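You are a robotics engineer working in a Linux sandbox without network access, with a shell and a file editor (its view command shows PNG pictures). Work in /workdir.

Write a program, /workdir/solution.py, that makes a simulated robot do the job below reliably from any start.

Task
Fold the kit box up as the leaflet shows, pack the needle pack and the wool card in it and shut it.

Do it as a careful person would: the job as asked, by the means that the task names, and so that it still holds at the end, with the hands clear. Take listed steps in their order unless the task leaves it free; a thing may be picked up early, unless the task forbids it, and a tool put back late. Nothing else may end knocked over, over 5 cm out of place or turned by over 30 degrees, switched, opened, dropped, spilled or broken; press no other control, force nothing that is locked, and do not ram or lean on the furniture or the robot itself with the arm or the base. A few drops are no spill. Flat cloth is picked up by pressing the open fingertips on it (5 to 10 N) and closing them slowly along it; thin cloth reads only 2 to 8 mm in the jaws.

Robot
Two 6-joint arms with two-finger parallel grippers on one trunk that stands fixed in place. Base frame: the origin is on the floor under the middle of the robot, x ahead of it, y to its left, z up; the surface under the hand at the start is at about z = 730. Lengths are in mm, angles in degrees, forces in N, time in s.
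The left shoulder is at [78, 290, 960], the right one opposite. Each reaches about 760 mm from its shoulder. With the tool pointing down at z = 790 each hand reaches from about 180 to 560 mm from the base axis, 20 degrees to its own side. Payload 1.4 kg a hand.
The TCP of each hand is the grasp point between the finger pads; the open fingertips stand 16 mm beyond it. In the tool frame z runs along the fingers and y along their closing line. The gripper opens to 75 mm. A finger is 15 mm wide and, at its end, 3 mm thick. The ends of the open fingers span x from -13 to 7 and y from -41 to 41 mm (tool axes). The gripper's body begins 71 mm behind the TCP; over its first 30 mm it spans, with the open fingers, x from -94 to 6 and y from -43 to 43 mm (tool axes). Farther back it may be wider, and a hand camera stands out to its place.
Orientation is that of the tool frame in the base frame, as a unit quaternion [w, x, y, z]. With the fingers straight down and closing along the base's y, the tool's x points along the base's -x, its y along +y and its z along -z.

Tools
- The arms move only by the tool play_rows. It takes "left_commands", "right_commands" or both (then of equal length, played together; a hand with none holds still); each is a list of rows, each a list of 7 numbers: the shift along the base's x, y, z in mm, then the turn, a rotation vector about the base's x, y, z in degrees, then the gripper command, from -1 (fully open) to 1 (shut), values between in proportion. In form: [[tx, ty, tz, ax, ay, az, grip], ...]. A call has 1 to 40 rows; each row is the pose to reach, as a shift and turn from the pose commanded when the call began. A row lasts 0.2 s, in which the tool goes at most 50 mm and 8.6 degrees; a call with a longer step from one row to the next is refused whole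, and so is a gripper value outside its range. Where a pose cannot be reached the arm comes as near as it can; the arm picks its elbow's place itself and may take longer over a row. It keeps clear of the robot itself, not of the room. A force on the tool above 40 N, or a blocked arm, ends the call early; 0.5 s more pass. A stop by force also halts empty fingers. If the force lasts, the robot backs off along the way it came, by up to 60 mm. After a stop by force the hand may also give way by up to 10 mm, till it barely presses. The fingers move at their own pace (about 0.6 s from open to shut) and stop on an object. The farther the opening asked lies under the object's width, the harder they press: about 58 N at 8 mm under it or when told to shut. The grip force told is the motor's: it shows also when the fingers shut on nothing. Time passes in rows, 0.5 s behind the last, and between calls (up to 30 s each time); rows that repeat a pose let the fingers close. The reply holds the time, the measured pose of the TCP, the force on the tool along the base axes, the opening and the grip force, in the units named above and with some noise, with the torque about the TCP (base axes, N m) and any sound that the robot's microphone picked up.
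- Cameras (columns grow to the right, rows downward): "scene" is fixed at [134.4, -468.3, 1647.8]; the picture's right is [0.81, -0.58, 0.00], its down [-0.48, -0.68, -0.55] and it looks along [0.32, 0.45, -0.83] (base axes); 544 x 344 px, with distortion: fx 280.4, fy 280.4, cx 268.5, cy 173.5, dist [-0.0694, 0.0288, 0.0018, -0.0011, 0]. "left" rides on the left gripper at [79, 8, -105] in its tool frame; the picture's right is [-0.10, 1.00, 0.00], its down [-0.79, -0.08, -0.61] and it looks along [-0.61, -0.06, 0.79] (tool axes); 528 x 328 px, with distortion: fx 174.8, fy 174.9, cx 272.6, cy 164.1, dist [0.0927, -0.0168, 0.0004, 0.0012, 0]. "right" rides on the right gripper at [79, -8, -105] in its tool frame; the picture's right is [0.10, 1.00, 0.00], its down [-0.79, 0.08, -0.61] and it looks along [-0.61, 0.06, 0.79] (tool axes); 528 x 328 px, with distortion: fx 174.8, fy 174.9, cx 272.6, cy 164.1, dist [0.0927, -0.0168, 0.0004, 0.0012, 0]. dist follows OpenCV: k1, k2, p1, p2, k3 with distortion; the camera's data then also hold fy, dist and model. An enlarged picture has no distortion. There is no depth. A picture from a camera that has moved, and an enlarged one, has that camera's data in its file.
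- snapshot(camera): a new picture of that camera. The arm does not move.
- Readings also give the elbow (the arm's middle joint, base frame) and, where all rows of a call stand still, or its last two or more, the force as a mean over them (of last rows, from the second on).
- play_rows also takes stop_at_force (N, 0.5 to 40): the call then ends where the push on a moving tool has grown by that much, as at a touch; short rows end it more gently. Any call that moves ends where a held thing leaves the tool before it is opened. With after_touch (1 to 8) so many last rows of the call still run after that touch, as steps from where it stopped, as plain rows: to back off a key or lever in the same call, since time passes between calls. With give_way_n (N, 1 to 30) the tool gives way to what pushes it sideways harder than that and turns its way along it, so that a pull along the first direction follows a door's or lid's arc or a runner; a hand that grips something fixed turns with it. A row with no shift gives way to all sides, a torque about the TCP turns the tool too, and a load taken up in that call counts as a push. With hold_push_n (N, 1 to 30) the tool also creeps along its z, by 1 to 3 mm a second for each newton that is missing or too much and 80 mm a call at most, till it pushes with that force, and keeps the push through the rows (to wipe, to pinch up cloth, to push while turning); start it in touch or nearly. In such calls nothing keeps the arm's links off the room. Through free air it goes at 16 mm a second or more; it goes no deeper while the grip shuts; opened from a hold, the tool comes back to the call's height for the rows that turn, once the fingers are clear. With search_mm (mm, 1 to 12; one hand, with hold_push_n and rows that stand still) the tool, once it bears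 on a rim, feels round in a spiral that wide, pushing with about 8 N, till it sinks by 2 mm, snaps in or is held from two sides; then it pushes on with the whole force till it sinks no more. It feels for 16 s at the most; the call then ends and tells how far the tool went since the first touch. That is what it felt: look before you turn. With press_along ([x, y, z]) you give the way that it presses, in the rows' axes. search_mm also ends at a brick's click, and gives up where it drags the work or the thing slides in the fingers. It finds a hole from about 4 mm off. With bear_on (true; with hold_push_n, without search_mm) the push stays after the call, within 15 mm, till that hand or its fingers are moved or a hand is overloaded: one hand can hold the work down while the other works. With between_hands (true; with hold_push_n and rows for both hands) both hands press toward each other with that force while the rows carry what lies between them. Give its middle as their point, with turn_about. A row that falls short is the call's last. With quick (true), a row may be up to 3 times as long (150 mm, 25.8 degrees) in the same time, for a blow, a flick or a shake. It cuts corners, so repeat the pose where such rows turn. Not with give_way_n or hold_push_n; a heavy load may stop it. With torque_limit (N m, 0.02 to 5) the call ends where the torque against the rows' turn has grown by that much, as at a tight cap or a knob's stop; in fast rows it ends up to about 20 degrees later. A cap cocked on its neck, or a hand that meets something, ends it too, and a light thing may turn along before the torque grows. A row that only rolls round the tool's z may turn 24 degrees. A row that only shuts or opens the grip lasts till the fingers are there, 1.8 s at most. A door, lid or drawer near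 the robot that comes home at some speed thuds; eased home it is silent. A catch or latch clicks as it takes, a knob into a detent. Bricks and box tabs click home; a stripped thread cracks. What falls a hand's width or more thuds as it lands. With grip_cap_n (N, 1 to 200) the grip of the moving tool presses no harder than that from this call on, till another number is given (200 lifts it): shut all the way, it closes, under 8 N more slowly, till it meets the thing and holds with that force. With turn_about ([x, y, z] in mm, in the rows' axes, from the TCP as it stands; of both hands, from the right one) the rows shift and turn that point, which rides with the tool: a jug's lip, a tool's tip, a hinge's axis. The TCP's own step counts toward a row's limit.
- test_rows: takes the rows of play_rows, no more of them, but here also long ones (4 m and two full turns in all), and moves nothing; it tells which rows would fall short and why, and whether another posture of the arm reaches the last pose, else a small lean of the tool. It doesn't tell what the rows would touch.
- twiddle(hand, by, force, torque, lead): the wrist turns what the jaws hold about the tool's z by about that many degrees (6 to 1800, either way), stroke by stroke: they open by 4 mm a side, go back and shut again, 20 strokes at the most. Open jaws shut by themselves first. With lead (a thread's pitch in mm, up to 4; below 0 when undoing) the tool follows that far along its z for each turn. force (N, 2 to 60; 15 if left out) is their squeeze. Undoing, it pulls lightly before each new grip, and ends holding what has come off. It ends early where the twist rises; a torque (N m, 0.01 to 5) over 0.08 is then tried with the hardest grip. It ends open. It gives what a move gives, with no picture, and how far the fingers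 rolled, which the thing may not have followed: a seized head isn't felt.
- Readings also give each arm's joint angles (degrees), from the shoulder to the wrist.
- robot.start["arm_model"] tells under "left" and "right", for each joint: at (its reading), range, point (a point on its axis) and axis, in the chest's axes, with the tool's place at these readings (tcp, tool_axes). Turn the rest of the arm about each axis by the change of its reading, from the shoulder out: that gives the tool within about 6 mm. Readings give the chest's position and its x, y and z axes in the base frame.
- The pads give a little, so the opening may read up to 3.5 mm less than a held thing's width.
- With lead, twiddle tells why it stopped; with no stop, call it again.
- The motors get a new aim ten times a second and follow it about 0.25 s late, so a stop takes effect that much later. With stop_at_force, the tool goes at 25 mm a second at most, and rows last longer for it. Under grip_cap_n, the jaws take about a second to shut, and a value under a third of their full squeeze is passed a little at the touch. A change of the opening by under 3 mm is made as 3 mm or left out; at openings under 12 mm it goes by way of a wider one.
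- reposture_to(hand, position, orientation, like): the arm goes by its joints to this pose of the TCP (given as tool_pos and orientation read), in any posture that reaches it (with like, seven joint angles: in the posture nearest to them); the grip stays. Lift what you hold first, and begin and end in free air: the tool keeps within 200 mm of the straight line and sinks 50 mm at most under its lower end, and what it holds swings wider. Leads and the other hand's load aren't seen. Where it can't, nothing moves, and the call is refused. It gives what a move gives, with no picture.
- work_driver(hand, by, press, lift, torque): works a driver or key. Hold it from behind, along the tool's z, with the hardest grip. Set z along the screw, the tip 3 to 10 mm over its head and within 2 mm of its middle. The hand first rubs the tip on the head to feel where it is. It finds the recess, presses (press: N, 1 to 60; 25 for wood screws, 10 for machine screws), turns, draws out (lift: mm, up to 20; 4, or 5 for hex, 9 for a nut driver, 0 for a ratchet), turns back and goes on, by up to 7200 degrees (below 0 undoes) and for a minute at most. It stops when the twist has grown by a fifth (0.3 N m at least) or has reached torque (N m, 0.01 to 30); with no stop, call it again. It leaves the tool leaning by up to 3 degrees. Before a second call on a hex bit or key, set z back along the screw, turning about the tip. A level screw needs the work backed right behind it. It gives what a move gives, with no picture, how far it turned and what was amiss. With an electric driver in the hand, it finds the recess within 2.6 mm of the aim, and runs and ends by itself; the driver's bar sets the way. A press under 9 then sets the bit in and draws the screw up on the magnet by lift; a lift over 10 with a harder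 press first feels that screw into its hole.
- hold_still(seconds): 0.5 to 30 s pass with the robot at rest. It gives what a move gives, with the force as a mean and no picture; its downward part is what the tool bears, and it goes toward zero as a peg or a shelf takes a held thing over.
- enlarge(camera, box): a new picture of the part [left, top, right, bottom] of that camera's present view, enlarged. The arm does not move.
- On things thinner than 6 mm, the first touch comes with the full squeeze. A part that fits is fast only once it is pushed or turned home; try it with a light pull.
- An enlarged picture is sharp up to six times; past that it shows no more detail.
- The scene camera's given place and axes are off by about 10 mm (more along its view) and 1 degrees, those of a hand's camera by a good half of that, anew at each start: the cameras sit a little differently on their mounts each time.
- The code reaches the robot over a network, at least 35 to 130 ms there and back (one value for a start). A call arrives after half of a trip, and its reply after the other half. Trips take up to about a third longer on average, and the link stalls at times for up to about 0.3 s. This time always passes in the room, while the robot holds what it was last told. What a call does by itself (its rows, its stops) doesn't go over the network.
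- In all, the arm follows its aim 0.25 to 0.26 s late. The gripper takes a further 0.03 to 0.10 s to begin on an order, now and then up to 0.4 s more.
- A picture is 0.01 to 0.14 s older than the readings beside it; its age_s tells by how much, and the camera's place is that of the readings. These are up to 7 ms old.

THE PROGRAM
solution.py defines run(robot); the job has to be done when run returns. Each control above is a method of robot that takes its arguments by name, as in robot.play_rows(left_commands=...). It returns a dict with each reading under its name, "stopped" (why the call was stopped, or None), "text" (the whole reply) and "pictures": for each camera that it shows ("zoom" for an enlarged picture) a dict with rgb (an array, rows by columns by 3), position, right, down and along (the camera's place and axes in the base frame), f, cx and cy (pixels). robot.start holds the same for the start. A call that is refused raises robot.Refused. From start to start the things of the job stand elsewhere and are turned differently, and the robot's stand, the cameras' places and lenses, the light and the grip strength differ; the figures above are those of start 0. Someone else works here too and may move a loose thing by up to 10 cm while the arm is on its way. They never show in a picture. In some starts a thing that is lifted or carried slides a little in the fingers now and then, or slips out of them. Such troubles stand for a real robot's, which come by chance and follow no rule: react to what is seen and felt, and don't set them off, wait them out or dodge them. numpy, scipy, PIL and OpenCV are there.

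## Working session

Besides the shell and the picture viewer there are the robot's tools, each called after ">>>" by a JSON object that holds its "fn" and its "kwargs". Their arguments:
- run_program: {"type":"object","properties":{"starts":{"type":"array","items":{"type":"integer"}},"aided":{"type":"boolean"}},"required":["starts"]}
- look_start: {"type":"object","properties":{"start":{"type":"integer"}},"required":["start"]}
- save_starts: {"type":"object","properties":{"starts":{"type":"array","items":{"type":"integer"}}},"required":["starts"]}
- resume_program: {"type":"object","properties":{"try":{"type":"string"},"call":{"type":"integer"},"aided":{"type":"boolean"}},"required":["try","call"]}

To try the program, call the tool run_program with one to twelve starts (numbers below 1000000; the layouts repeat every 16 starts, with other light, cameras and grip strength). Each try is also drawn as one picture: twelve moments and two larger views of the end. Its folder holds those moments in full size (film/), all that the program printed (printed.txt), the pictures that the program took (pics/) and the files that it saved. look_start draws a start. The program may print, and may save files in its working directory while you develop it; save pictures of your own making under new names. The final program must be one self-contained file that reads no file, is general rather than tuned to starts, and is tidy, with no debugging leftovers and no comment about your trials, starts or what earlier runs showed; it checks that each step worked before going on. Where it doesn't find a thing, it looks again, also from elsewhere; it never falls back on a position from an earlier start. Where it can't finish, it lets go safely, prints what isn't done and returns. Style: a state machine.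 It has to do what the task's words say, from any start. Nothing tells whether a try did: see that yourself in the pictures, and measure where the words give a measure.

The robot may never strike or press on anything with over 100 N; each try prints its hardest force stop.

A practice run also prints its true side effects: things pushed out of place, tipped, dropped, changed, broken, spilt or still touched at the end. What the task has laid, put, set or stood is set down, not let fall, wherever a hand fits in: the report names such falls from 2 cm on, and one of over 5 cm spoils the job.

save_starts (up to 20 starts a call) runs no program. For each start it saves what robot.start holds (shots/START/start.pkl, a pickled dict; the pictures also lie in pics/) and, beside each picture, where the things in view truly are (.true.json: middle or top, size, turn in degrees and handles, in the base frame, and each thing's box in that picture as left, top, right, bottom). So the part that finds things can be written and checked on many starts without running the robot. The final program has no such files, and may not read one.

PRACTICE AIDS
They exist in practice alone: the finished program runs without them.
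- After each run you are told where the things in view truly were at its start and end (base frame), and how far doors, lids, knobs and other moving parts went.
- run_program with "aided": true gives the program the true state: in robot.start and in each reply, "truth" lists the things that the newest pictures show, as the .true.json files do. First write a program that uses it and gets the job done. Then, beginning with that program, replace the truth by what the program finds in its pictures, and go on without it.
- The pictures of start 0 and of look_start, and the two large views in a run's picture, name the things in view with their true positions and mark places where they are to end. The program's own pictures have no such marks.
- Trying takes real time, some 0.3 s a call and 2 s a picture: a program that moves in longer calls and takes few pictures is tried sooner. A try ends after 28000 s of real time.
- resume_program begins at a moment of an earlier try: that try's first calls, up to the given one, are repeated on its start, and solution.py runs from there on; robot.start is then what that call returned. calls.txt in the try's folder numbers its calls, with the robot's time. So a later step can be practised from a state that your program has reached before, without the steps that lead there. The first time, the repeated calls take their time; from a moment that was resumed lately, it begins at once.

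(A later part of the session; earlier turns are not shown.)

```bash
cd /workdir; cat src/g_job.py; cat src/dev.py; cat go.sh; cat ed.py
```

```text
# ---------------------------------------------------------------- the job

SLOTS = {"needle pack": 36, "wool card": -19}   # from the floor's middle toward the back wall

# state: what it achieves, how often it may run, and the creases that it works on
STATES = {
    "find_blank": ("finding the blank", 4, []),
    "calibrate": ("calibrating the arms on the blank", 4, []),
    "find_things": ("finding the needle pack and the wool card", 3, []),
    "make_room": ("making room for the blank", 8, []),
    "sides": ("folding the sides up", 24, ["left side", "right side"]),
    "ears": ("folding the ears in", 10, [name for name in CREASES if name.endswith("ear")]),
    "front_wall": ("folding the front wall up", 14, ["front wall", "inner wall"]),
    "wall_top": ("folding the wall top over", 5, ["front wall", "inner wall"]),
    "inner_wall": ("locking the inner wall", 8, ["front wall", "inner wall"]),
    "back_wall": ("folding the back wall up", 12, ["back wall", "lid", "lid flap"]),
    "lid_creases": ("folding the wings and the flap of the lid", 36, ["left lid wing", "right lid wing", "lid flap"]),
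    "pack": ("packing the box", 10, ["back wall"]),
    "shut": ("shutting the lid", 7, ["back wall", "lid"]),
}


def footprint(name, patch):
    """Discs (x, y, radius) that cover a thing."""
    length, width = THINGS[name][:2]
    return vec(*[(*(patch.place + t * length * heading(patch.heading))[:2], width / 2)
                 for t in np.linspace(-0.4, 0.4, 5)])


def takings(name, patch):
    """The poses that take a thing across its width, each with a mark for how upright it is."""
    width = THINGS[name][1]
    for flip, lean, roll in product((0, 180), (0, 10, 20, 30), (0, -8, 8, -16, 16)):
        side, raised = heading(patch.heading + flip), 4 + 6 * sind(lean) + 0.6 * width * abs(sind(roll))
        yield (-0.25 * lean - abs(roll), side,
               Aim(patch.place + raised * Z, turn(side * roll) @ leaning(side, lean), min(width + 24, OPEN)))


class Job(Folder):
    """The state machine. A state does one step, measures the result, and names the state to go on with."""

    def __init__(self, robot):
        super().__init__(robot)
        self.state, self.visits, self.shaken = "find_blank", Counter(), False
        self.calibration, self.survey = None, []
        self.loose, self.packed = {}, set()

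    def run(self):
        while self.state and self.visits[self.state] < STATES[self.state][1]:
            self.visits[self.state] += 1
            try:
                if self.shaken:
                    self.look_again()
                self.state, self.shaken = getattr(self, self.state)(), False
            except (Trouble, self.robot.Refused) as trouble:
                print(f"While {STATES[self.state][0]}: {trouble}.")
                self.shaken = True
                self.stand_clear()
        self.stand_clear()
        if self.state:
            print("Not done:", ", ".join(STATES[state][0] for state in list(STATES)[list(STATES).index(self.state):]))
        else:
            print("The box is folded, packed and shut.")

    def look_again(self):
        """Measure the creases that the present state works on."""
        creases = STATES[self.state][2]
        if self.state == "shut":
            self.look(self.front_hand, creases, guesses=(SHUT, GAPING))
        elif creases:
            self.look(self.front_hand if "front wall" in creases else self.lid_hand, creases)

    def stand_clear(self):
        """Let go of the card, and take both hands out of the way."""
        for hand in HANDS:
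            arm = self.arms[hand]
            try:
                if self.box and clearance(hand, Aim(*arm.pose(), arm.width, np.zeros(3)), self.box.cloud) < 10:
                    arm.rest()
                    self.let_go(hand, min(arm.width + 15, OPEN), 50)
                self.park(hand)
            except (Trouble, self.robot.Refused) as trouble:
                print(f"While standing clear: {trouble}.")

    def angle(self, name):
        return self.box.angles[name]

    def measure_table(self, views):
        self.table_edge, self.far_limit = find_table_edge(views, self.box), self.box.cloud[:, 0].max() + 25

    def find_blank(self):
        self.box, self.table_edge, views = None, -np.inf, []
        for posts in zip(LOOKOUTS[::2], LOOKOUTS[1::2]):
            views += [self.lookout(*post) for post in posts]
            self.calibration = Calibration(self.arms, find_blank(views))
            if sum(self.calibration.add(view) for view in views):
                self.calibration.solve()
                self.box, self.survey = self.calibration.box, views
                self.measure_table(views)
                return "calibrate"
        raise Trouble("the blank is not in sight")

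    def calibration_poses(self, hand, count):
        """Poses that show much of the blank and differ as much as they can in their joint angles."""
        aims = [aim for along, distance in product((-90, 50, 190), (250, 330))
                for aim in self.viewpoints(hand, self.box.place(0, along), distance)]
        aims = [aim for aim, (_, shown) in zip(aims, self.foresee(hand, Fit([], self.box), aims)) if shown > 170]
        if len(aims) < count:
            raise Trouble("the blank cannot be seen from enough sides")
        joints = vec(*[self.arms[hand].joints(aim)[0] for aim in aims])
        joints /= joints.std(0)
        chosen = [np.argmin(np.linalg.norm(joints - joints.mean(0), axis=1))]
        while len(chosen) < count:
            chosen.append(np.argmax(cdist(joints, joints[chosen]).min(1)))
        return [aims[i] for i in chosen[:1] + sorted(chosen[1:], key=lambda i: joints[i, 5])]

    def calibrate(self):
        calibration, views = self.calibration, []
        for hand in HANDS:
            self.park(other(hand))
            for index, aim in enumerate(self.calibration_poses(hand, 9)):
                self.travel(hand, aim)
                views.append(self.picture(hand))
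                if calibration.add(views[-1]) and index < 2:
                    calibration.solve()
            calibration.apexes[hand] = views[-1], find_apexes(views[-9:])
        misses = calibration.solve()
        self.box = calibration.box
        good = Counter(view.arm.hand for (view, _, _), miss in zip(calibration.sightings, misses) if miss < 4)
        if min(good[hand] for hand in HANDS) < max(6, 0.4 * len(misses) - 1):
            return "find_blank"
        self.survey += views
        self.measure_table(views)
        return "find_things"

    def find_things(self):
        for name in THINGS:
            patches = [patch for view in self.survey for patch in view.find(name) if patch.whole or patch.cut]
            patches.sort(key=lambda patch: (not patch.whole, -patch.area))
            self.locate(name, [patch.place for patch in patches[:3]])
        self.look(self.lid_hand)
        return "make_room"

    def overlook(self, spot):
        """A picture of a spot on the table, from as nearly above it as a hand gets."""
        hand = "left" if spot[1] > 0 else "right"
        self.park(other(hand))
        aims = self.viewpoints(hand, spot, 260) or self.viewpoints(hand, spot * (0.8, 0.9, 1), 330)
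        self.travel(hand, best([(-(aim.R @ GAZE)[2], aim) for aim in aims], "look at the table"))
        return self.picture(hand)

    def locate(self, name, hints):
        """Find a loose thing: first at the places hinted at, then all along the table."""
        for spot in [*hints, *[vec(x, y, TABLE) for x in (450, 560, 330) for y in (250, -250, 450, -450, 50)]]:
            for _ in range(3):
                patches = [patch for patch in self.overlook(spot).find(name) if patch.whole or patch.cut]
                if not patches:
                    break
                patch = max(patches, key=lambda patch: (patch.whole, patch.area))
                if patch.whole:
                    self.loose[name] = patch
                    return patch
                spot = patch.place
        raise Trouble(f"the {name} is not in sight")

    def space(self, at, discs=None):
        """How far the card would be from the loose things, or from other discs, if the box lay elsewhere."""
        if discs is None:
            discs = np.vstack([footprint(name, patch) for name, patch in self.loose.items()])
        card = (self.box.rim[0] - self.box.place(0, 0)) @ turn(Z * (self.box.yaw - at.yaw)) + (at.x, at.y, 0)
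        return np.min(cdist(discs[:, :2], card[:, :2]) - discs[:, 2:])

    def take_up(self, hand, name, pick):
        """Grip a thing. False if the jaws do not hold it."""
        _, width, height, _ = THINGS[name]
        self.park(other(hand))
        self.approach(hand, pick.but((height + 12) * Z))
        self.move(hand, pick, stride=12)
        self.settle(hand, within=1.5)
        return height - 6 < self.grip(hand, 0, cap=22) < width + 6

    def set_free(self, hand, name):
        arm = self.arms[hand]
        self.move(hand, arm.aim.but(width=min(max(arm.width, THINGS[name][1]) + 9, OPEN)))
        self.lift(hand, 60)

    def plan_shove(self, name, lane):
        """The hand, the grip and the shortest shift over bare table that get a thing out of the blank's lane."""
        patch, cells = self.loose[name], GRID[..., :2].reshape(-1, 2)
        discs = footprint(name, patch)
        bare = from_above(self.survey, "table") > 0.5 + 0.2 * from_above(self.survey, "open")
        taken = cells[~bare.ravel() & (cdist(cells, discs[:, :2]).min(1) > discs[0, 2] + 55)]
        hand, farthest = "left" if patch.place[1] > 0 else "right", max(self.far_limit - 30 - max(discs[:, 0]), 0)
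        for shift in sorted((vec(*step, 0) for step in product(range(-240, 241, 20), repeat=2)), key=np.linalg.norm):
            if (self.space(lane, discs + shift) > 42 and shift[0] <= farthest
                    and min(cdist(discs[:, :2] + t * shift[:2], taken).min() for t in (0.5, 1)) > discs[0, 2] + 25):
                options = [(mark, (hand, pick, shift)) for mark, _, pick in takings(name, patch)
                           if self.arms[hand].room([pick.but(way + up * Z) for way in (0, shift) for up in (0, 60)]) > 6]
                if options:
                    return best(options, f"shift the {name}")

    def make_room(self):
        sign = np.sign(self.box.back[1])
        lane = Box(np.clip(self.table_edge + 105, 385, 412), -15 * sign, 90 - 87 * sign)
        for name, patch in self.loose.items():
            plan = self.space(lane, footprint(name, patch)) < 27 and self.plan_shove(name, lane)
            if plan and self.visits["make_room"] < 6:
                hand, pick, shift = plan
                if self.take_up(hand, name, pick):
                    self.move(hand, pick.but(shift, width=0), stride=12)
                self.set_free(hand, name)
                self.locate(name, [patch.place + shift, patch.place])
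                return "make_room"
        return "sides"

    def arrange(self, *shifts, x=405, least=None):
        """Slide the box to where the hands work best, as far as the table and the loose things allow.

        That is at x, and by one of the shifts from the middle toward the lid's side; the farther from those, the
        nearer to the robot, down to the least x. True if the box was moved.
        """
        box, sign, options = self.box, np.sign(self.box.back[1]), []
        x, least = min(x, self.far_limit - 140), least or np.clip(self.table_edge + 105, 375, 412)
        for y, nearer, turned in product(range(-200, 201, 10), (0, 20, 40), (0, -7, 7, -14, 14)):
            off = min(abs(y - sign * shift) for shift in shifts)
            goal = Box(max(least, x - off / 2 - nearer), y, 90 - 87 * sign + turned, box.angles)
            cost = off + 1.5 * nearer + 8 * abs(turned) + 0.2 * abs(y - box.y) + 6 * max(0, 35 - self.space(goal))
            options.append((cost, goal))
        for _, goal in sorted(options, key=lambda option: option[0]):
            offs = vec(goal.x - box.x, goal.y - box.y, wrapped(goal.yaw - box.yaw))
            if np.all(abs(offs) < vec(18, 40, 6) / (1 + self.shaken)):
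                return False
            if min(self.space(box.toward(goal, t)) for t in np.linspace(0, 1, 9)) > min(12, self.space(box) - 1):
                (self.lead if self.angle("front wall") > 80 else self.slide)(goal)
                self.look(self.lid_hand)
                return True
        return False

    def arrange_for(self, name, *shifts):
        """Slide the box to where a flap on its far side is in reach, or one on its near side lies on the table."""
        if (self.box.middle(name) - self.box.place(0, 0)) @ self.box.away > 0:
            return self.arrange(*shifts, x=390, least=max(self.table_edge + 55, 340))
        x = np.clip(self.table_edge + 160, 400, 475)
        return self.arrange(*shifts, x=x, least=x)

    def sides(self):
        low = [name for name in self.box.pair("side") if self.angle(name) < 85]
        if not low:
            return "ears"
        name = low[0]
        if self.arrange_for(name, 120, -120):
            pass
        elif self.angle(name) < 45:
            self.stroke(name, HANDS, [along * self.box.back for along in (-25, 0, 25)], 130)
        else:
            hand = self.sweep_side(name, 25 if self.angle(name) > 75 else 23)
            self.look(hand, [name], [ear for ear in CREASES if PANELS[ear][0] == name])
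        return "sides"

    def fold_ears(self, hand, names, holding_places):
        peaks = {name: 157 + 7 * (self.angle(name) > 60) for name in names}
        ways = [self.ear_way(hand, name, peaks[name]) for name in names]
        self.travel(hand, self.above(hand, ways[0][0]))
        self.hold(other(hand), holding_places, sum(ways, []), 10)
        for name in names:
            self.fold_ear(hand, name, peaks[name])
        self.lift(other(hand), 40)
        self.look(hand, names, self.box.pair("side"))

    def ears(self):
        for hand, end, shift, holding in ((self.lid_hand, "back", 50, -140), (self.front_hand, "front", -50, 190)):
            names = [name for name in self.box.pair(f"{end} ear") if self.angle(name) < 85]
            if names:
                if not self.arrange(shift):
                    self.fold_ears(hand, names, [self.box.place(0, holding, CARD)])
                return "ears"
        return "sides" if min(map(self.angle, self.box.pair("side"))) < 80 else "front_wall"

    def front_wall(self):
        hand = self.front_hand
        if self.angle("front wall") > 35:
            return "wall_top"
        if self.arrange(-50):
            pass
        elif self.angle("front wall") + self.angle("inner wall") > 21:
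            self.pull_front(hand)
            self.look(hand, ["front wall", "inner wall"])
        else:
            self.stroke("inner wall", [hand], [-20 * self.box.away], 160, widest=6)
        return "front_wall"

    def wall_top(self):
        self.bend_wall_top(self.front_hand)
        self.look(self.front_hand, ["front wall", "inner wall"], ["wall top"])
< truncated lines 297-307 >
...ox.pair("side"), *self.box.pair("back ear")])
        if self.angle("front wall") > 83 and self.clicks >= 2:
            self.box = self.box.but(TRAY)
            return "back_wall"
        if self.angle("front wall") >= 78:
            return "inner_wall"
        self.box = self.box.but({"wall top": 48, "inner wall": 55})
        self.look(hand, ["front wall", "inner wall"])
        return "inner_wall" if self.angle("wall top") + self.angle("inner wall") > 55 else "wall_top"

    def back_wall(self):
        hand, ears = self.lid_hand, self.box.pair("back ear")
        if self.angle("back wall") > 35:
            return "lid_creases"
        sprung, flat = [name for name in ears if self.angle(name) < 82], self.angle("back wall") < 5
        if flat and self.arrange(30 if sprung else -20):
            pass
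        elif flat and sprung:
            self.fold_ears(hand, sprung, [self.box.place(0, -71, 55)])
        elif flat and self.angle("lid flap") < 23:
            self.stroke("lid flap", [hand], [-15 * self.box.away], 128, widest=11)
        else:
            self.raise_lid(hand)
            self.look(hand, ["back wall", "lid flap"], ["lid"])
        return "back_wall"

    def lid_creases(self):
        """The box is rocked onto its lid for this, so that the table backs the creases."""
        hand, wings, tipped = self.lid_hand, self.box.pair("lid wing"), self.angle("tipped")
        low = [name for name in wings if self.angle(name) < (86 if tipped else 80)]
        done = not low and self.angle("lid flap") >= (62 if tipped else 56)
        if self.angle("back wall") < 30 and not tipped:
            return "back_wall"
        if done and not tipped:
            return "pack"
        if done or not tipped:
            self.lead(self.box.but({"tipped": 1 - tipped}))
            self.look(hand, [*wings, "lid flap"] if done else [], ["lid"])
        elif low:
            if not self.arrange_for(low[0], -50):
                self.stroke(low[0], [hand], [-10 * self.box.back], 167)
        elif not self.arrange(-30):
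            self.stroke("lid flap", [hand], [-15 * self.box.away], 128 + 6 * (self.angle("lid flap") > 54))
        return "lid_creases"

    def plan_transfer(self, name, patch):
        """The hand, and its poses that take a thing and set it in its slot. None if the thing is out of reach."""
        box, options = self.box, []
        shift = box.place(0, SLOTS[name], CARD) - patch.place
        for hand, (mark, side, pick) in product(HANDS, takings(name, patch)):
            put = pick.but(shift, R=turn(Z * (bearing(-box.away) - bearing(side))) @ pick.R, width=THINGS[name][1] + 8)
            room = self.arms[hand].room([pick, pick.but(40 * Z), put, put.but(75 * Z)])
            if room > 2:
                space = min(clearance(hand, aim, box.standing) for aim in (pick, put, put.but(75 * Z)))
                options.append((2 * min(room, 12) + 1.5 * min(space, 4) + mark, (hand, pick, put)))
        return best(options, f"put the {name} in") if options else None

    def draw_near(self, name, patch):
        """Bear on the top of a thing with a fingertip, and drag it toward where the hand works best."""
        hand, options = "left" if patch.place[1] > 0 else "right", []
        way = unit((arm_foot(hand) + 380 * X - patch.place) * (1, 1, 0))
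        _, _, height, length = THINGS[name]
        for along, lean in product(np.linspace(-0.38, 0.38, 5), (0, 15, 30, 45)):
            top = patch.place + along * length * heading(patch.heading) + height * Z
            R = leaning(unit((arm_foot(hand) - top) * (1, 1, 0)), lean)
            aim = Aim(top, R, 0, fingertip(R, X, 0, lean))
            room = self.arms[hand].room([aim.but(force=-8 * Z), aim.but(40 * Z), aim.but(70 * way)])
            if room > 3:
                options.append((min(room, 20) - 0.1 * lean - 20 * abs(along), aim))
        aim = best(options, f"reach the {name}")
        self.park(other(hand))
        self.press(hand, aim, 8)
        self.move(hand, aim.but(70 * way, force=3 * way - 8 * Z), stride=10)
        self.arms[hand].rest()
        self.lift(hand)

    def transfer(self, name, hand, pick, put):
        """Put a thing in its slot, or back where it lay if the way is barred."""
        if self.take_up(hand, name, pick):
            self.carrying = [vec(*pick.R.T @ (vec(x, y, TABLE + 12) - pick.tcp), radius)
                             for x, y, radius in footprint(name, self.loose[name])]
            try:
                self.approach(hand, self.above(hand, put.but(width=0)), within=1.5)
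                self.move(hand, put.but(10 * Z, width=0), put.but(-2 * Z, width=0), stride=12)
            except Trouble:
                if self.arms[hand].width > THINGS[name][2] - 6:
                    self.travel(hand, pick.but(width=0))
            finally:
                self.carrying = []
        self.set_free(hand, name)
        self.look(hand)

    def lies_inside(self, name):
        """Whether a thing lies on the floor of the box, clear of where the wings and the flap of the lid go."""
        box, (length, width) = self.box, THINGS[name][:2]
        for patch in self.overlook(box.place(0, SLOTS[name])).find(name, TABLE + CARD):
            corners = vec(*product((-length / 2, length / 2), (-width / 2, width / 2), [0]))
            corners = corners @ turn(Z * patch.heading).T + patch.place - box.place(0, 0)
            if np.all(abs(corners @ box.away) < 84) and np.all(abs(corners @ box.back - 8) < 73):
                return True
        return False

    def pack(self):
        missing = [name for name in SLOTS if name not in self.packed]
        if self.angle("tipped"):
            return "lid_creases"
        if not missing:
            return "shut"
        name = missing[0]
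        patch = self.locate(name, [self.loose[name].place, self.box.place(0, SLOTS[name])])
        plan = self.plan_transfer(name, patch)
        if plan:
            self.transfer(name, *plan)
            if self.lies_inside(name):
                self.packed.add(name)
        else:
            self.draw_near(name, patch)
        return "pack"

    def shut(self):
        gape = 180 - self.angle("back wall") - self.angle("lid")
        if self.angle("back wall") > 82 and gape < 2 + self.visits["shut"]:
            return None
        if gape < 20:
            self.press_lid(self.lid_hand)
        else:
            self.shut_lid(self.lid_hand)
        self.look_again()
        return "shut"


def run(robot):
    Job(robot).run()


# ================================================================ DEV ONLY
import pickle,os,glob,time as _time,traceback,sys as _sys
from PIL import Image
np.set_printoptions(precision=1,suppress=True,linewidth=220)
MOCK=os.getcwd().startswith('/tmp/mk')
_LOG=open('log.txt','w');_V=open('calls_log.txt','w')
def log(*a): print(*a,file=_LOG,flush=True);print(*a,file=_V,flush=True)
def vlog(*a): print(*a,file=_V,flush=True)
def things(r):
    t=r.get('truth') or [];t=t['things'] if isinstance(t,dict) else t
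    return {x['name']:x for x in t}
def ab(n): return ''.join(w[0] for w in n.split())
TRUTH={}
def tstr(names=None):
    k=TRUTH.get('kit box')
    if not k: return ''
    return f"{[int(x) for x in k['centre'][:2]]} {k.get('yaw')} t{k.get('tilt')} "+' '.join(ab(n[8:])+'='+str(round(x['now'])) for n,x in sorted(TRUTH.items()) if 'now' in x and abs(x['now'])>2.5 and (names is None or n[8:] in names))
_take=Body.take
def take(s,r):
    s.calls=getattr(s,'calls',0)+1;s.now=r.get('time_s');s.last=r
    TRUTH.update(things(r))
    odd=[l for l in r['text'].split('\n') if l and not l.startswith(('time_s','left_','right_','chest ','left joints allow','right joints allow','taken','stops so far','stopped','picture'))]
    out=_take(s,r)
    st=[f for f in traceback.extract_stack() if f.name not in('take','play','move','move_both','<listcomp>','w','grip','wait','work')];where='/'.join(f.name for f in st[-2:])+':'+str(st[-1].lineno)
    if (odd or r.get('stopped')) : (vlog if 'left the tool' in str(r.get('stopped')) else log)('  NOTE',where,(r.get('stopped') or '')[11:(160 if 'limit' in str(r.get('stopped')) else 70)],*[o[:110] for o in odd])
    if s.box and not MOCK:
        B=turn(Z*s.box.yaw);h=[h for h in HANDS if np.linalg.norm(s.arms[h].place()[:2]-(s.box.x,s.box.y))<380 and s.arms[h].place()[2]<920]
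        vlog(f'   #{s.calls}',where,*[f"{x[0]}{(s.arms[x].place(s.arms[x].aim.point)-s.box.place(0,0))@B} m{s.arms[x].miss()[0]@B} w{s.arms[x].width:.0f} F{np.linalg.norm(r[x+'_force']):.0f} L{np.linalg.norm(getattr(s.arms[x],'goal',s.arms[x].command)[0]-s.arms[x].reading[0]):.0f}" for x in h],'|',tstr(STATES[s.state or 'shut'][2]+['back wall' if s.state=='lid_creases' else 'wall top']))
    return out
Body.take=take
_picture=Mover.picture
class Spy:
    def __init__(s,r): s.r=r
    def __getattr__(s,n): return getattr(s.r,n)
    def snapshot(s,**k):
        s.shot=s.r.snapshot(**k);TRUTH.update(things(s.shot));return s.shot
def picture(s,hand,*a):
    v=_picture(s,hand,*a);s.calls+=1
    if not MOCK: pickle.dump({'pic':s.robot.shot['pictures'][hand],'truth':dict(TRUTH),'hand':hand,'box':s.box and (s.box.x,s.box.y,s.box.yaw,s.box.angles),'other':s.balls(other(hand)),'edge':s.table_edge,'arms':{h:dict(vars(a),aim=None) for h,a in s.arms.items()}},open(f'p{s.calls:04d}.pkl','wb'))
    return v
Mover.picture=picture
def wrap(cls,name,after):
    f=getattr(cls,name)
    def w(s,*a,**k):
        c=getattr(s,'calls',0);r=f(s,*a,**k);after(s,r,c,*a,**k);return r
    setattr(cls,name,w)
wrap(Arm,'order',lambda s,r,c,a:setattr(s,'goal',r))
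def after_look(s,r,c,hand,folded=(),touched=(),guesses=()):
    b=s.box;k=TRUTH.get('kit box');T=lambda n:TRUTH.get('kit box '+n,{}).get('now',np.nan)
    e=f"err{vec(b.x-k['centre'][0],b.y-k['centre'][1],wrapped(b.yaw-k['yaw']))}" if k and not MOCK else ''
    log(f'  see {hand[0]} ({b.x:.0f},{b.y:.0f},{b.yaw:.0f})',e,*[f"{ab(n)}={b.angles[n]:.0f}"+(f"/{T(n):.0f}" if e else '') for n in(*folded,*touched)],f'q{FIT.share:.2f}/{FIT.count}/{len(FIT.views)}',*(['TIP',k and k['tilt']] if b.angles['tipped'] or k and k['tilt']>3 else []))
wrap(Mover,'look',after_look)
def keep_fit(s,*a,**k):
    global FIT
    if not('FIT' in globals() and FIT.views is s.views and FIT.n==len(s.views) and FIT.share>s.share): FIT=s;s.n=len(s.views)
wrap(Fit,'refine',keep_fit)
wrap(Folder,'plan_stroke',lambda s,r,c,name,*a:log(f"  stroke {ab(name)} {r[0][0]} cam{(r[1].side@(s.box.back+s.box.away)):+.0f} tilt{r[1].tilt} roll{r[1].roll:.0f} d{r[1].foot:.0f} peak{r[1].peak:.0f} N{min(-s.arms[r[0]].bearable(x)[2] for x in r[1].way):.0f} room{s.arms[r[0]].room(r[1].way):.0f}"))
wrap(Folder,'slide',lambda s,r,c,g:log(f'  slide to ({g.x:.0f},{g.y:.0f},{g.yaw:.0f})'))
for _n in('sweep_side','fold_ear','pull_front','bend_wall_top','lock_front','raise_lid','lead','shut_lid'): wrap(Folder,_n,lambda s,r,c,*a,_n=_n:log(' ',_n,f'#{c}-{s.calls}'))
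if MOCK: wrap(Folder,'press_wall_top',lambda s,*a:setattr(s,'clicks',2))
def after_locate(s,r,c,name,hints):
    t=TRUTH.get(name);log('  found',name,r.place[:2],round(r.heading),t and vec(*(r.place[:2]-t['centre'][:2]),(r.heading-t['yaw']+90)%180-90),f'calls {s.calls-c}')
wrap(Job,'locate',after_locate)
wrap(Job,'plan_shove',lambda s,r,c,name,l:log('  shove',name,r and (r[0],r[2])))
wrap(Job,'plan_transfer',lambda s,r,c,name,p:log('  transfer',name,r and (r[0],r[1].R[:,2]*10)))
wrap(Job,'draw_near',lambda s,r,c,name,p:log('  draw_near',name,f'#{c}-{s.calls}'))
wrap(Job,'lies_inside',lambda s,r,c,name:log('  inside',name,r,TRUTH.get(name)and(TRUTH[name]['centre'],TRUTH[name]['yaw'],TRUTH[name]['tilt'])))
_solve=Calibration.solve
def solve(s):
    m=_solve(s)
    if len(s.apexes)==2: log('  calib',len(m),m)
    return m
Calibration.solve=solve
wrap(Job,'calibrate',lambda s,r,c:log('  edge',s.table_edge,'far',round(s.far_limit),r,vec(s.box.x,s.box.y,s.box.yaw),tstr()))
def plain(o):
    if isinstance(o,(Aim,Arm,Box,View)): return ('OBJ',type(o).__name__,{k:plain(v) for k,v in vars(o).items() if k not in('frames','rim','cloud','standing','airspace','rgb','light','tint','things','table','card')})
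    if isinstance(o,Patch): return ('PATCH',tuple(o))
    if type(o) is dict: return {k:plain(v) for k,v in o.items()}
    return o
def unplain(o):
    if type(o) is tuple and len(o) and isinstance(o[0],str):
        if o[0]=='PATCH': return Patch(*o[1])
        x=globals()[o[1]].__new__(globals()[o[1]]);vars(x).update(unplain(o[2]));return x
    if type(o) is dict: return {k:unplain(v) for k,v in o.items()}
    return o
class Stop(BaseException): pass
STOP_AT=None;MAXV={};CHANGE=lambda s:None
def state_hook(name):
    f=getattr(Job,name)
    def w(s):
        if s.visits[name]==1: log(f'== {name} #{getattr(s,"calls",0)} t={getattr(s,"now",0)} real={_time.time()-T0:.0f}',tstr())
        if name not in('find_blank','calibrate','find_things','make_room') and not MOCK:
            pickle.dump((plain({k:v for k,v in vars(s).items() if k not in('robot','calibration','survey','last')}),dict(TRUTH)),open(f'st_{s.now:.1f}.pkl','wb'));vlog('STATE',name,s.calls,s.now)
        if name==STOP_AT or s.visits[name]>MAXV.get(name,99): raise Stop
        try: return f(s)
        except Exception as e:
            log('  TROUBLE',repr(e),[f'{x.name}:{x.lineno}' for x in traceback.extract_tb(e.__traceback__)][1:]);raise
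    setattr(Job,name,w)
for _n in STATES: state_hook(_n)
T0=_time.time()
def run(robot):
    global JOB
    JOB=job=Job(Spy(robot));TRUTH.update(things(robot.start));t=robot.start['time_s']
    if t>0:
        for f in sorted([f for f in glob.glob('/workdir/runs/*/st_*.pkl') if abs(float(f.split('st_')[-1][:-4])-t)<1.5],key=lambda f:(round(abs(float(f.split('st_')[-1][:-4])-t),1),f)):
            d,T=pickle.load(open(f,'rb'));d=unplain(d)
            if max(np.linalg.norm(d['arms'][h].reading[0]-robot.start[h+'_tool_pos']) for h in HANDS)<2: break
        else: raise RuntimeError(f'no state for {t}')
        vars(job).update(d);job.box.angles.setdefault('tipped',0.);TRUTH.update(T);job.visits.clear();log('resumed',f)
        for h in HANDS: job.framing[h].arm=job.arms[h];vars(job.arms[h]).setdefault('unsure',False)
        try: CHANGE(job)
        except SystemExit: return
    try: job.run()
    except Stop: pass
    log('END',job.state,f'#{job.calls} t={job.now} real={_time.time()-T0:.0f}',tstr(),*[(TRUTH[n]['centre'],TRUTH[n]['yaw']) for n in THINGS if n in TRUTH and not MOCK])
#!/bin/bash
# go.sh [extra python line]: build the dev program
cd /workdir; cat src/[a-g]_*.py src/dev.py > solution.py; echo "$1" >> solution.py; python3 -m py_compile solution.py
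def sub(f,a,b):
    f='/workdir/src/'+f+'.py';s=open(f).read();assert s.count(a)==1,(f,a,s.count(a));open(f,'w').write(s.replace(a,b))
def between(f,a,b,new):
    f='/workdir/src/'+f+'.py';s=open(f).read();assert s.count(a)==1,(f,a,s.count(a));i=s.index(a);j=s.index(b,i+1);open(f,'w').write(s[:i]+new+s[j:])
```

```bash
cd /workdir; sed -n 293,312p src/g_job.py; cat src/e_move.py; cat src/b_arm.py
```

```text
    def wall_top(self):
        self.bend_wall_top(self.front_hand)
        self.look(self.front_hand, ["front wall", "inner wall"], ["wall top"])
        return "inner_wall" if self.angle("wall top") + self.angle("inner wall") > 42 else "wall_top"

    def inner_wall(self):
        hand = self.front_hand
        if self.angle("front wall") < 78:
            self.clicks = 0
            self.lock_front(hand)
            self.look(hand, ["front wall"])
        if self.angle("front wall") >= 78:
            self.press_wall_top(hand, (45, 0, -45)[self.visits["inner_wall"] % 3])
            self.look(hand, ["front wall"], [*self.box.pair("side"), *self.box.pair("back ear")])
        if self.angle("front wall") > 83 and self.clicks >= 2:
            self.box = self.box.but(TRAY)
            return "back_wall"
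        if self.angle("front wall") >= 78:
            return "inner_wall"


# ---------------------------------------------------------------- getting about and looking

GAZE = vec(-sind(18), 0, cosd(18))   # the middle of what the fingers leave free of the picture
LOOKOUTS = [(hand, x, y) for x, y in ((300, 180), (330, 430), (420, 120), (450, 350)) for hand in HANDS]


def fingertip(R, toward, width, tilt=0):
    """The tool point at the end of the pad of the finger that lies toward a direction; if tilted, its low corner."""
    return vec(6 * np.sign(tilt), np.sign(R[:, 1] @ toward) * width / 2, 16)


def leaning(camera_side, lean, toward=None):
    """The tool pointing down, with its wrist leant toward a direction (by default the camera's side)."""
    toward = camera_side if toward is None else toward
    return turn(np.cross(Z, toward) * lean) @ tool_axes(-Z, camera_side)


def clearance(hand, aim, points):
    balls = bulk(hand, aim)[:-5]
    return np.min(cdist(balls[:, :3], points) - balls[:, 3:], initial=100)


def best(options, what):
    """The choice with the highest score among (score, choice) pairs."""
    if not options:
        raise Trouble(f"no way was found to {what}")
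    return max(options, key=lambda option: option[0])[1]


class Mover(Body):
    """Free moves round the box, and pictures that keep its model true."""

    def __init__(self, robot):
        super().__init__(robot)
        self.box = None
        self.table_edge, self.far_limit = -np.inf, np.inf
        self.framing = {}

    def balls(self, hand):
        return bulk(hand, self.arms[hand].aim)

    def holding(self, hand):
        return self.arms[hand].aim.force.any()

    def above(self, hand, aim, margin=20):
        """The aim, lifted till the hand and its load pass over the box and over low things."""
        load = [(*(aim.tcp + aim.R @ ball[:3]), ball[3]) for ball in self.carrying]
        balls = np.vstack([bulk(hand, aim)[:-5], *load])
        lift = np.max(TABLE + (0 if load else 45) + balls[:, 3] - balls[:, 2])
        if self.box:
            cloud = self.box.airspace
            reach = (balls[:, 3:] + margin) ** 2 - cdist(balls[:, :2], cloud[:, :2], "sqeuclidean")
            lift = max(lift, np.max(np.where(reach > 0, cloud[:, 2] + np.sqrt(abs(reach)) - balls[:, 2:3], 0)))
        return aim.but(max(lift, 0) * Z)

    def route(self, hand, aim):
        """Up, across by the joints, and down to an aim. The arm draws in where it gets no higher as it is."""
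        arm, options = self.arms[hand], []
        start, end = (arm.reachable(self.above(hand, a.about(TIP).but(force=(0, 0, 0))))
                      for a in (arm.aim.but(width=max(arm.aim.width, aim.width)), aim))
        q0, q1 = arm.joints(start)[0], arm.joints(end)[0]
        count = int(max(abs(q1 - q0).max() / 7, np.linalg.norm(end.place - start.place) / 30)) + 2
        for bow in (0, 50, 100, 150):
            across = [arm.aim_at(q, start.width) for q in np.linspace(q0, q1, count)]
            across = [a.but(bow * min(1, 2.5 * t, 2.5 - 2.5 * t) * unit((arm_foot(hand) - a.place) * (1, 1, 0)))
                      for a, t in zip(across, np.linspace(0, 1, count))]
            heights = np.maximum([self.above(hand, a).place[2] for a in across], min(start.place[2], end.place[2]))
            heights = np.minimum(np.maximum.accumulate(heights), np.maximum.accumulate(heights[::-1])[::-1])
            way = [arm.reachable(a.but((heights[max(i - 1, 0):i + 2].max() - a.place[2]) * Z))
                   for i, a in enumerate(across)]
            lack = sum(self.above(hand, a, 14).place[2] - a.place[2] for a in way)
            options.append((-lack - bow / 20, [a.but(width=aim.width) for a in way]))
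            if lack < 3:
                break
        return [start.but(width=arm.aim.width), *best(options, "get across"), end, aim]

    def travel(self, hand, aim, yielding=False):
        """Go to an aim through free air. The other hand makes way first, unless it holds the box."""
        arm = self.arms[hand]
        if arm.unsure:
            self.lift(hand, 30)
            arm.regain()
        way = self.route(hand, aim)
        if not yielding and not self.holding(other(hand)):
            if min(gap(bulk(hand, step), self.balls(other(hand))) for step in way) < 25:
                self.park(other(hand))
        arm.trim[:] = 0
        self.move(hand, *way, aim, stride=40, swing=7.5)
        if arm.unsure:
            arm.regain()
            self.move(hand, aim)

    def park(self, hand):
        place = arm_foot(hand) * (1, 1.6, 1) + 190 * X
        aim = Aim(place - 15 * Z, leaning(unit(arm_foot(hand) - place), 0), OPEN)
        if np.linalg.norm(self.arms[hand].place() - aim.place) > 30:
            self.travel(hand, aim, yielding=True)

    def approach(self, hand, aim, within=2.0):
        self.travel(hand, aim)
        self.settle(hand, within=within)

    def lift(self, hand, by=40):
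        arm = self.arms[hand]
        eased = arm.aim.but(force=(0, 0, 0))
        self.move(hand, eased, arm.reachable(eased.but(by * Z)))

    def let_go(self, hand, width=30, by=45):
        """Open the jaws and draw them back along the fingers."""
        arm = self.arms[hand]
        self.move(hand, arm.aim.but(force=(0, 0, 0), width=width))
        self.move(hand, arm.reachable(arm.aim.but(-by * arm.aim.R[:, 2])))

    def picture(self, hand, table_edge=-np.inf):
        picture = self.robot.snapshot(camera=hand)["pictures"][hand]
        view = View(self.arms[hand], picture, self.balls(other(hand)), table_edge)
        if self.arms[hand].width > OPEN - 3:
            self.framing[hand] = view
        return view

    def lookout(self, hand, x, y):
        """A picture from high above the table."""
        self.travel(hand, Aim(vec(x, y if hand == "left" else -y, 970), leaning(-X, 10), OPEN))
        return self.picture(hand, self.table_edge)

    def viewpoints(self, hand, target, distance):
        """The free poses from which a hand's camera faces a target."""
        arm, home, aims = self.arms[hand], bearing(arm_foot(hand) - target), []
        holder = self.balls(other(hand)) if self.holding(other(hand)) else None
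        for side, lean, roll in product(range(-105, 106, 35), (-15, 5, 25, 42), (-28, 0, 28)):
            R = turn(heading(home + side) * roll) @ leaning(heading(home + side), lean)
            aim = Aim(target, R, OPEN, HAND_CAMERA + distance * GAZE).about(TIP)
            if arm.room([aim]) > 4:
                aim = self.above(hand, aim, 30)
                balls = bulk(hand, aim)
                if (arm.room([aim]) > 4 and trunk_gap(hand, balls) > 20
                        and np.max(balls[:-5, 0] + balls[:-5, 3]) < self.far_limit
                        and (holder is None or gap(balls, holder) > 35)):
                    aims.append(aim)
        return aims

    def foresee(self, hand, fit, aims):
        return fit.foresee([self.framing[hand].imagined(aim) for aim in aims], self.balls(other(hand)), self.table_edge)

    def look(self, hand, folded=(), touched=(), guesses=()):
        """Measure where the box lies, the creases that were just folded, and those that may have shifted a little.

        Guesses are other sets of angles that may have come about; the second view is chosen to show the first of
        them. A crease that shows poorly keeps its expected angle, unless the pictures speak against it.
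        """
        arm, views, tried = self.arms[hand], [], []
        creases = {**dict.fromkeys(touched, 6.0), **dict.fromkeys(folded, 25.0)}
        rivals = [self.box.but(guess) for guess in guesses]
        if self.box.angles["back wall"] > 25 > self.box.angles["lid"]:
            creases = {"back wall": 4.0, **creases}
            rivals.append(self.box.but({"tipped": 1 - self.box.angles["tipped"]}))
        wanted = vec(1, 1, 0.4, *[1.2 if name in folded else 4 for name in creases])
        fit = Fit(views, self.box, creases)
        if not self.holding(other(hand)):
            self.park(other(hand))
        for count in range(5):
            foreseen = Fit([], rivals[0], creases) if guesses and count == 1 else fit
            box = foreseen.box
            target = 0.3 * box.place(0, 0) + 0.7 * np.mean([box.middle(name) for name in folded or ["floor"]], axis=0)
            aims = self.viewpoints(hand, target, 240) or self.viewpoints(hand, target, 360)
            aims = [aim for aim in aims if all(abs(arm.joints(aim)[0] - q).max() > 12 for q in tried)] or aims
            options = [(-np.sum((doubt / wanted) ** 2) - 0.004 * abs(arm.joints(aim)[0] - arm.q).max(), aim)
                       for aim, (doubt, _) in zip(aims, self.foresee(hand, foreseen, aims))]
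            self.travel(hand, best(options, "look at the box"))
            views.append(self.picture(hand, self.table_edge))
            tried.append(arm.q)
            fit = Fit(views, self.box, creases).search().refine()
            for rival in (Fit(views, self.box, creases), *[Fit(views, box, creases).search() for box in rivals]):
                if rival.refine().share > fit.share + 0.04 and rival.count > 0.9 * fit.count:
                    fit = rival
            if not fit.is_sound():
                views = views[-1:]
                fit = Fit(views, find_moved(views, [self.box, *rivals]), creases).search().refine()
            if fit.is_sound() and fit.count > 40:
                doubts, expected = np.sqrt(np.diag(fit.covariance)), fit.prior.angles
                self.box = fit.box.but(expected)
                if len(views) > 2 or len(views) > bool(folded) and np.all(doubts < 2 * wanted):
                    self.box = fit.box.but({name: expected[name] for name, change, doubt
                                            in zip(creases, fit.values[3:], doubts[3:]) if abs(change) < 2 * doubt > 6})
                    return
        self.box = find_lost([self.lookout(*post) for post in LOOKOUTS], self.box)
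        raise Trouble("the box does not show as it should")


# ---------------------------------------------------------------- motion

TIP = vec(0, 0, 16)
OPEN = 75.0
LAG_ALLOWED, LAG_PER_NEWTON = 44.0, 4.0


class Aim:
    """A true pose for one point of the tool, an opening, and a force to exert with that point."""

    def __init__(self, place, R, width=None, point=TIP, force=(0, 0, 0)):
        self.place, self.R, self.width = np.asarray(place, float), R, width
        self.point, self.force = np.asarray(point, float), np.asarray(force, float)

    @property
    def tcp(self):
        return self.place - self.R @ self.point

    def but(self, shift=(0, 0, 0), **changes):
        new = Aim(**{**vars(self), **changes})
        new.place = new.place + shift
        return new

    def about(self, point):
        return self.but(place=self.tcp + self.R @ point, point=point)

    def steps_to(self, goal, stride, swing):
        start = self.about(goal.point)
        rotation = rotvec(goal.R @ start.R.T)
        count = int(np.ceil(max(np.linalg.norm(goal.place - start.place) / stride, np.linalg.norm(rotation) / swing,
                                np.linalg.norm(goal.force - start.force) / 5, 1e-6)))
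        width = start.width if goal.width is None else goal.width
        return [Aim(start.place + (goal.place - start.place) * t, turn(rotation * t) @ start.R, width, goal.point,
                    start.force + (goal.force - start.force) * t) for t in np.arange(1, count + 1) / count]


class Arm:
    """One arm: how its readings relate to the truth, and what it was last told."""

    def __init__(self, hand, reply):
        self.hand = hand
        self.errors = np.zeros(18)   # joint zeros, the foot's shift and turn, the camera's shift and turn
        self.command = read_pose(reply, hand)
        self.q = inverse(hand, *self.command)[0]
        self.play = 0.0
        self.drift = np.zeros(6)
        self.trim = np.zeros(6)
        self.unsure = False          # after a stop, the commanded pose is known only roughly
        self.read(reply)
        self.aim = Aim(*self.pose(), self.width, np.zeros(3))

    def read(self, reply):
        self.reading = read_pose(reply, self.hand)
        q = inverse(self.hand, *self.reading)[0]
        self.play = np.clip(self.play + (q[0] - self.q[0]) / BASE_PLAY, -1, 1)
        self.q, self.width = q, float(reply[self.hand + "_width"])

    def true_pose(self, q, play, errors):
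        p, R, _ = forward(self.hand, q + errors[:6] - BASE_PLAY * play * np.eye(6)[0])
        foot, tilt = arm_foot(self.hand), turn(errors[9:12])
        return foot + errors[6:9] + tilt @ (p - foot), tilt @ R

    def pose(self):
        return self.true_pose(self.q, self.play, self.errors)

    def place(self, point=TIP):
        p, R = self.pose()
        return p + R @ point

    def joints(self, aim):
        foot, tilt = arm_foot(self.hand), turn(self.errors[9:12])
        q, room = inverse(self.hand, foot + tilt.T @ (aim.tcp - foot - self.errors[6:9]), tilt.T @ aim.R)
        q = q - self.errors[:6]
        return q, min(room, joint_room(q))

    def room(self, aims):
        """How far these aims are from the limits of the joints and from the trunk, also as commanded."""
        least = np.inf
        for aim in aims:
            q, room = self.joints(aim)
            if room < 0:
                return room
            if aim.force.any():
                q = q + give(self.hand, q, aim.point, self.bearable(aim))
            least = min(least, room, joint_room(q), trunk_gap(self.hand, cover(*forward(self.hand, q), aim.width)))
        return least

    def aim_at(self, q, width):
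        return Aim(*self.true_pose(q, 0, self.errors), width, np.zeros(3)).about(TIP)

    def reachable(self, aim):
        """The aim, or one near it that is within the limits of the joints and off the trunk."""
        for _ in range(12):
            q, room = self.joints(aim)
            if room < 3:
                q[2] = max(q[2], FOREARM_BEND + 14)
                q = np.clip(q, JOINT_RANGE[:, 0] + 3, JOINT_RANGE[:, 1] - 3)
                aim = self.aim_at(q, aim.width)
            if trunk_gap(self.hand, cover(*forward(self.hand, q), aim.width)) > 16:
                break
            aim = aim.but(8 * X + 5 * Z)
        return aim

    def bearable(self, aim):
        """As much of an aim's force as the arm exerts before its lag makes it count as blocked."""
        q = self.joints(aim)[0]
        beyond = forward(self.hand, q + give(self.hand, q, aim.point, aim.force))[0] - forward(self.hand, q)[0]
        excess = np.linalg.norm(beyond) - LAG_PER_NEWTON * np.linalg.norm(aim.force)
        return aim.force * LAG_ALLOWED / max(LAG_ALLOWED, excess)

    def rest(self):
        """Take the measured pose as the aim."""
        self.aim = Aim(*self.pose(), self.aim.width, np.zeros(3))
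        self.trim[:] = self.drift[:] = 0

    def regain(self):
        """In free air, tell the commanded pose from the reading."""
        self.command, self.unsure = forward(self.hand, self.q + FRICTION_LAG * self.drift)[:2], False

    def path(self, aims, stride=30, swing=6):
        steps = [self.aim]
        for aim in aims:
            steps += steps[-1].steps_to(aim, stride, swing)
        return steps[1:]

    def order(self, aim):
        """The pose to command so that friction and the soft joints leave the tool at the aim."""
        q = self.joints(aim)[0]
        self.drift = np.clip(self.drift + (q - self.joints(self.aim)[0]) / 0.15, -1, 1)
        self.aim = aim
        lead = FRICTION_LAG * self.drift + self.trim
        lead[0] += BASE_PLAY * self.drift[0]
        if aim.force.any():
            lead += give(self.hand, q, aim.point, self.bearable(aim))
        return forward(self.hand, q + lead)[:2]

    def miss(self):
        p, R = self.pose()
        return self.aim.place - p - R @ self.aim.point, rotvec(self.aim.R @ R.T)

    def correct(self):
        lag = self.joints(self.aim)[0] - self.q
        lag[0] += BASE_PLAY * self.play
        off = abs(lag) > vec(0.07, 0.08, 0.1, 0.2, 0.2, 0.3)
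        self.drift[off] = np.sign(lag[off])
        self.trim[off] = np.clip(self.trim + lag, -2.5, 2.5)[off]


class Body:
    """Both arms, moved along true poses."""

    def __init__(self, robot):
        self.robot = robot
        self.arms = {hand: Arm(hand, robot.start) for hand in HANDS}
        self.carrying = []   # balls, in the tool frame, that cover what a hand carries
        self.clicks = 0

    def take(self, reply):
        self.clicks += sum(line.count("click") for line in reply["text"].splitlines() if line.startswith("heard"))
        for arm in self.arms.values():
            arm.read(reply)
        return reply

    def move(self, hand, *aims, **options):
        self.move_both({hand: aims}, **options)

    def move_both(self, aims, stride=30, swing=6, **options):
        paths = {hand: self.arms[hand].path(way, stride, swing) for hand, way in aims.items()}
        for hand, path in paths.items():
            if min(self.arms[hand].joints(aim)[1] for aim in path) < -2:
                raise Trouble(f"the {hand} hand cannot reach a pose that it needs")
        count = max(map(len, paths.values()))
        for first in range(0, count, 20):
            self.play({hand: [path[min(i, len(path) - 1)] for i in range(first, min(first + 20, count))]
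                       for hand, path in paths.items()}, options)

    def play(self, paths, options):
        """One call of rows. Card that slips from between the jaws is no reason to stop."""
        arms = [self.arms[hand] for hand in paths]
        poses, steps_done = [[arm.command for arm in arms]], []
        rows = {arm.hand + "_commands": [] for arm in arms}
        for index, aims in enumerate(zip(*paths.values())):
            goals = [arm.order(aim) for arm, aim in zip(arms, aims)]
            steps = [(p - p0, rotvec(R @ R0.T)) for (p0, R0), (p, R) in zip(poses[-1], goals)]
            parts = 1 + int(max(max(np.linalg.norm(d) / 48, np.linalg.norm(r) / 8.4) for d, r in steps))
            for t in np.arange(1, parts + 1) / parts:
                steps_done.append(index)
                for arm, (p0, R0), (d, r) in zip(arms, poses[-1], steps):
                    row = [*(p0 + d * t - arm.command[0]), *rotvec(turn(r * t) @ R0 @ arm.command[1].T),
                           np.clip(1 - 2 * arm.aim.width / OPEN, -1, 1)]
                    rows[arm.hand + "_commands"].append([float(v) for v in row])
            poses.append(goals)
        reply = self.take(self.robot.play_rows(**rows, **options))
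        stopped, short = reply["stopped"], re.findall(r"short by ([\d.]+) mm", reply["text"])
        for arm, goal in zip(arms, poses[-1]):
            arm.command = goal
            arm.unsure |= bool(short)
        if stopped:
            for arm in self.arms.values():
                arm.command, arm.unsure = arm.reading, True
            if "left the tool" in stopped and not self.carrying:
                row = re.search(r"row (\d+)", stopped)
                first = steps_done[min(int(row.group(1)), len(steps_done)) - 1] if row else -1
                rest = {hand: path[first:] for hand, path in paths.items()}
                count = len(rest[arms[0].hand])
                return self.play({hand: rest.get(hand, [arm.aim] * count) for hand, arm in self.arms.items()
                                  if hand in rest or arm.aim.force.any()}, options)
            for arm in self.arms.values():
                arm.rest()
            raise Trouble("the robot stopped a move")
        if max(map(float, short), default=0) > 20:
            raise Trouble("a move fell short")

    def settle(self, *hands, within=1.0):
        """Work off what the tool trails its aim by, in free air."""
        for _ in range(4):
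            late = [self.arms[hand] for hand in hands
                    if any(np.linalg.norm(m) > within * k for m, k in zip(self.arms[hand].miss(), (1, 0.8)))]
            if not late:
                return
            for arm in late:
                arm.correct()
            self.play({arm.hand: [arm.aim] for arm in late}, {})

    def grip(self, hand, width, cap=None):
        options = {} if cap is None else {"grip_cap_n": cap}
        self.move(hand, self.arms[hand].aim.but(width=width), **options)
        return self.arms[hand].width

    def wait(self, seconds):
        self.take(self.robot.hold_still(seconds=seconds))
```

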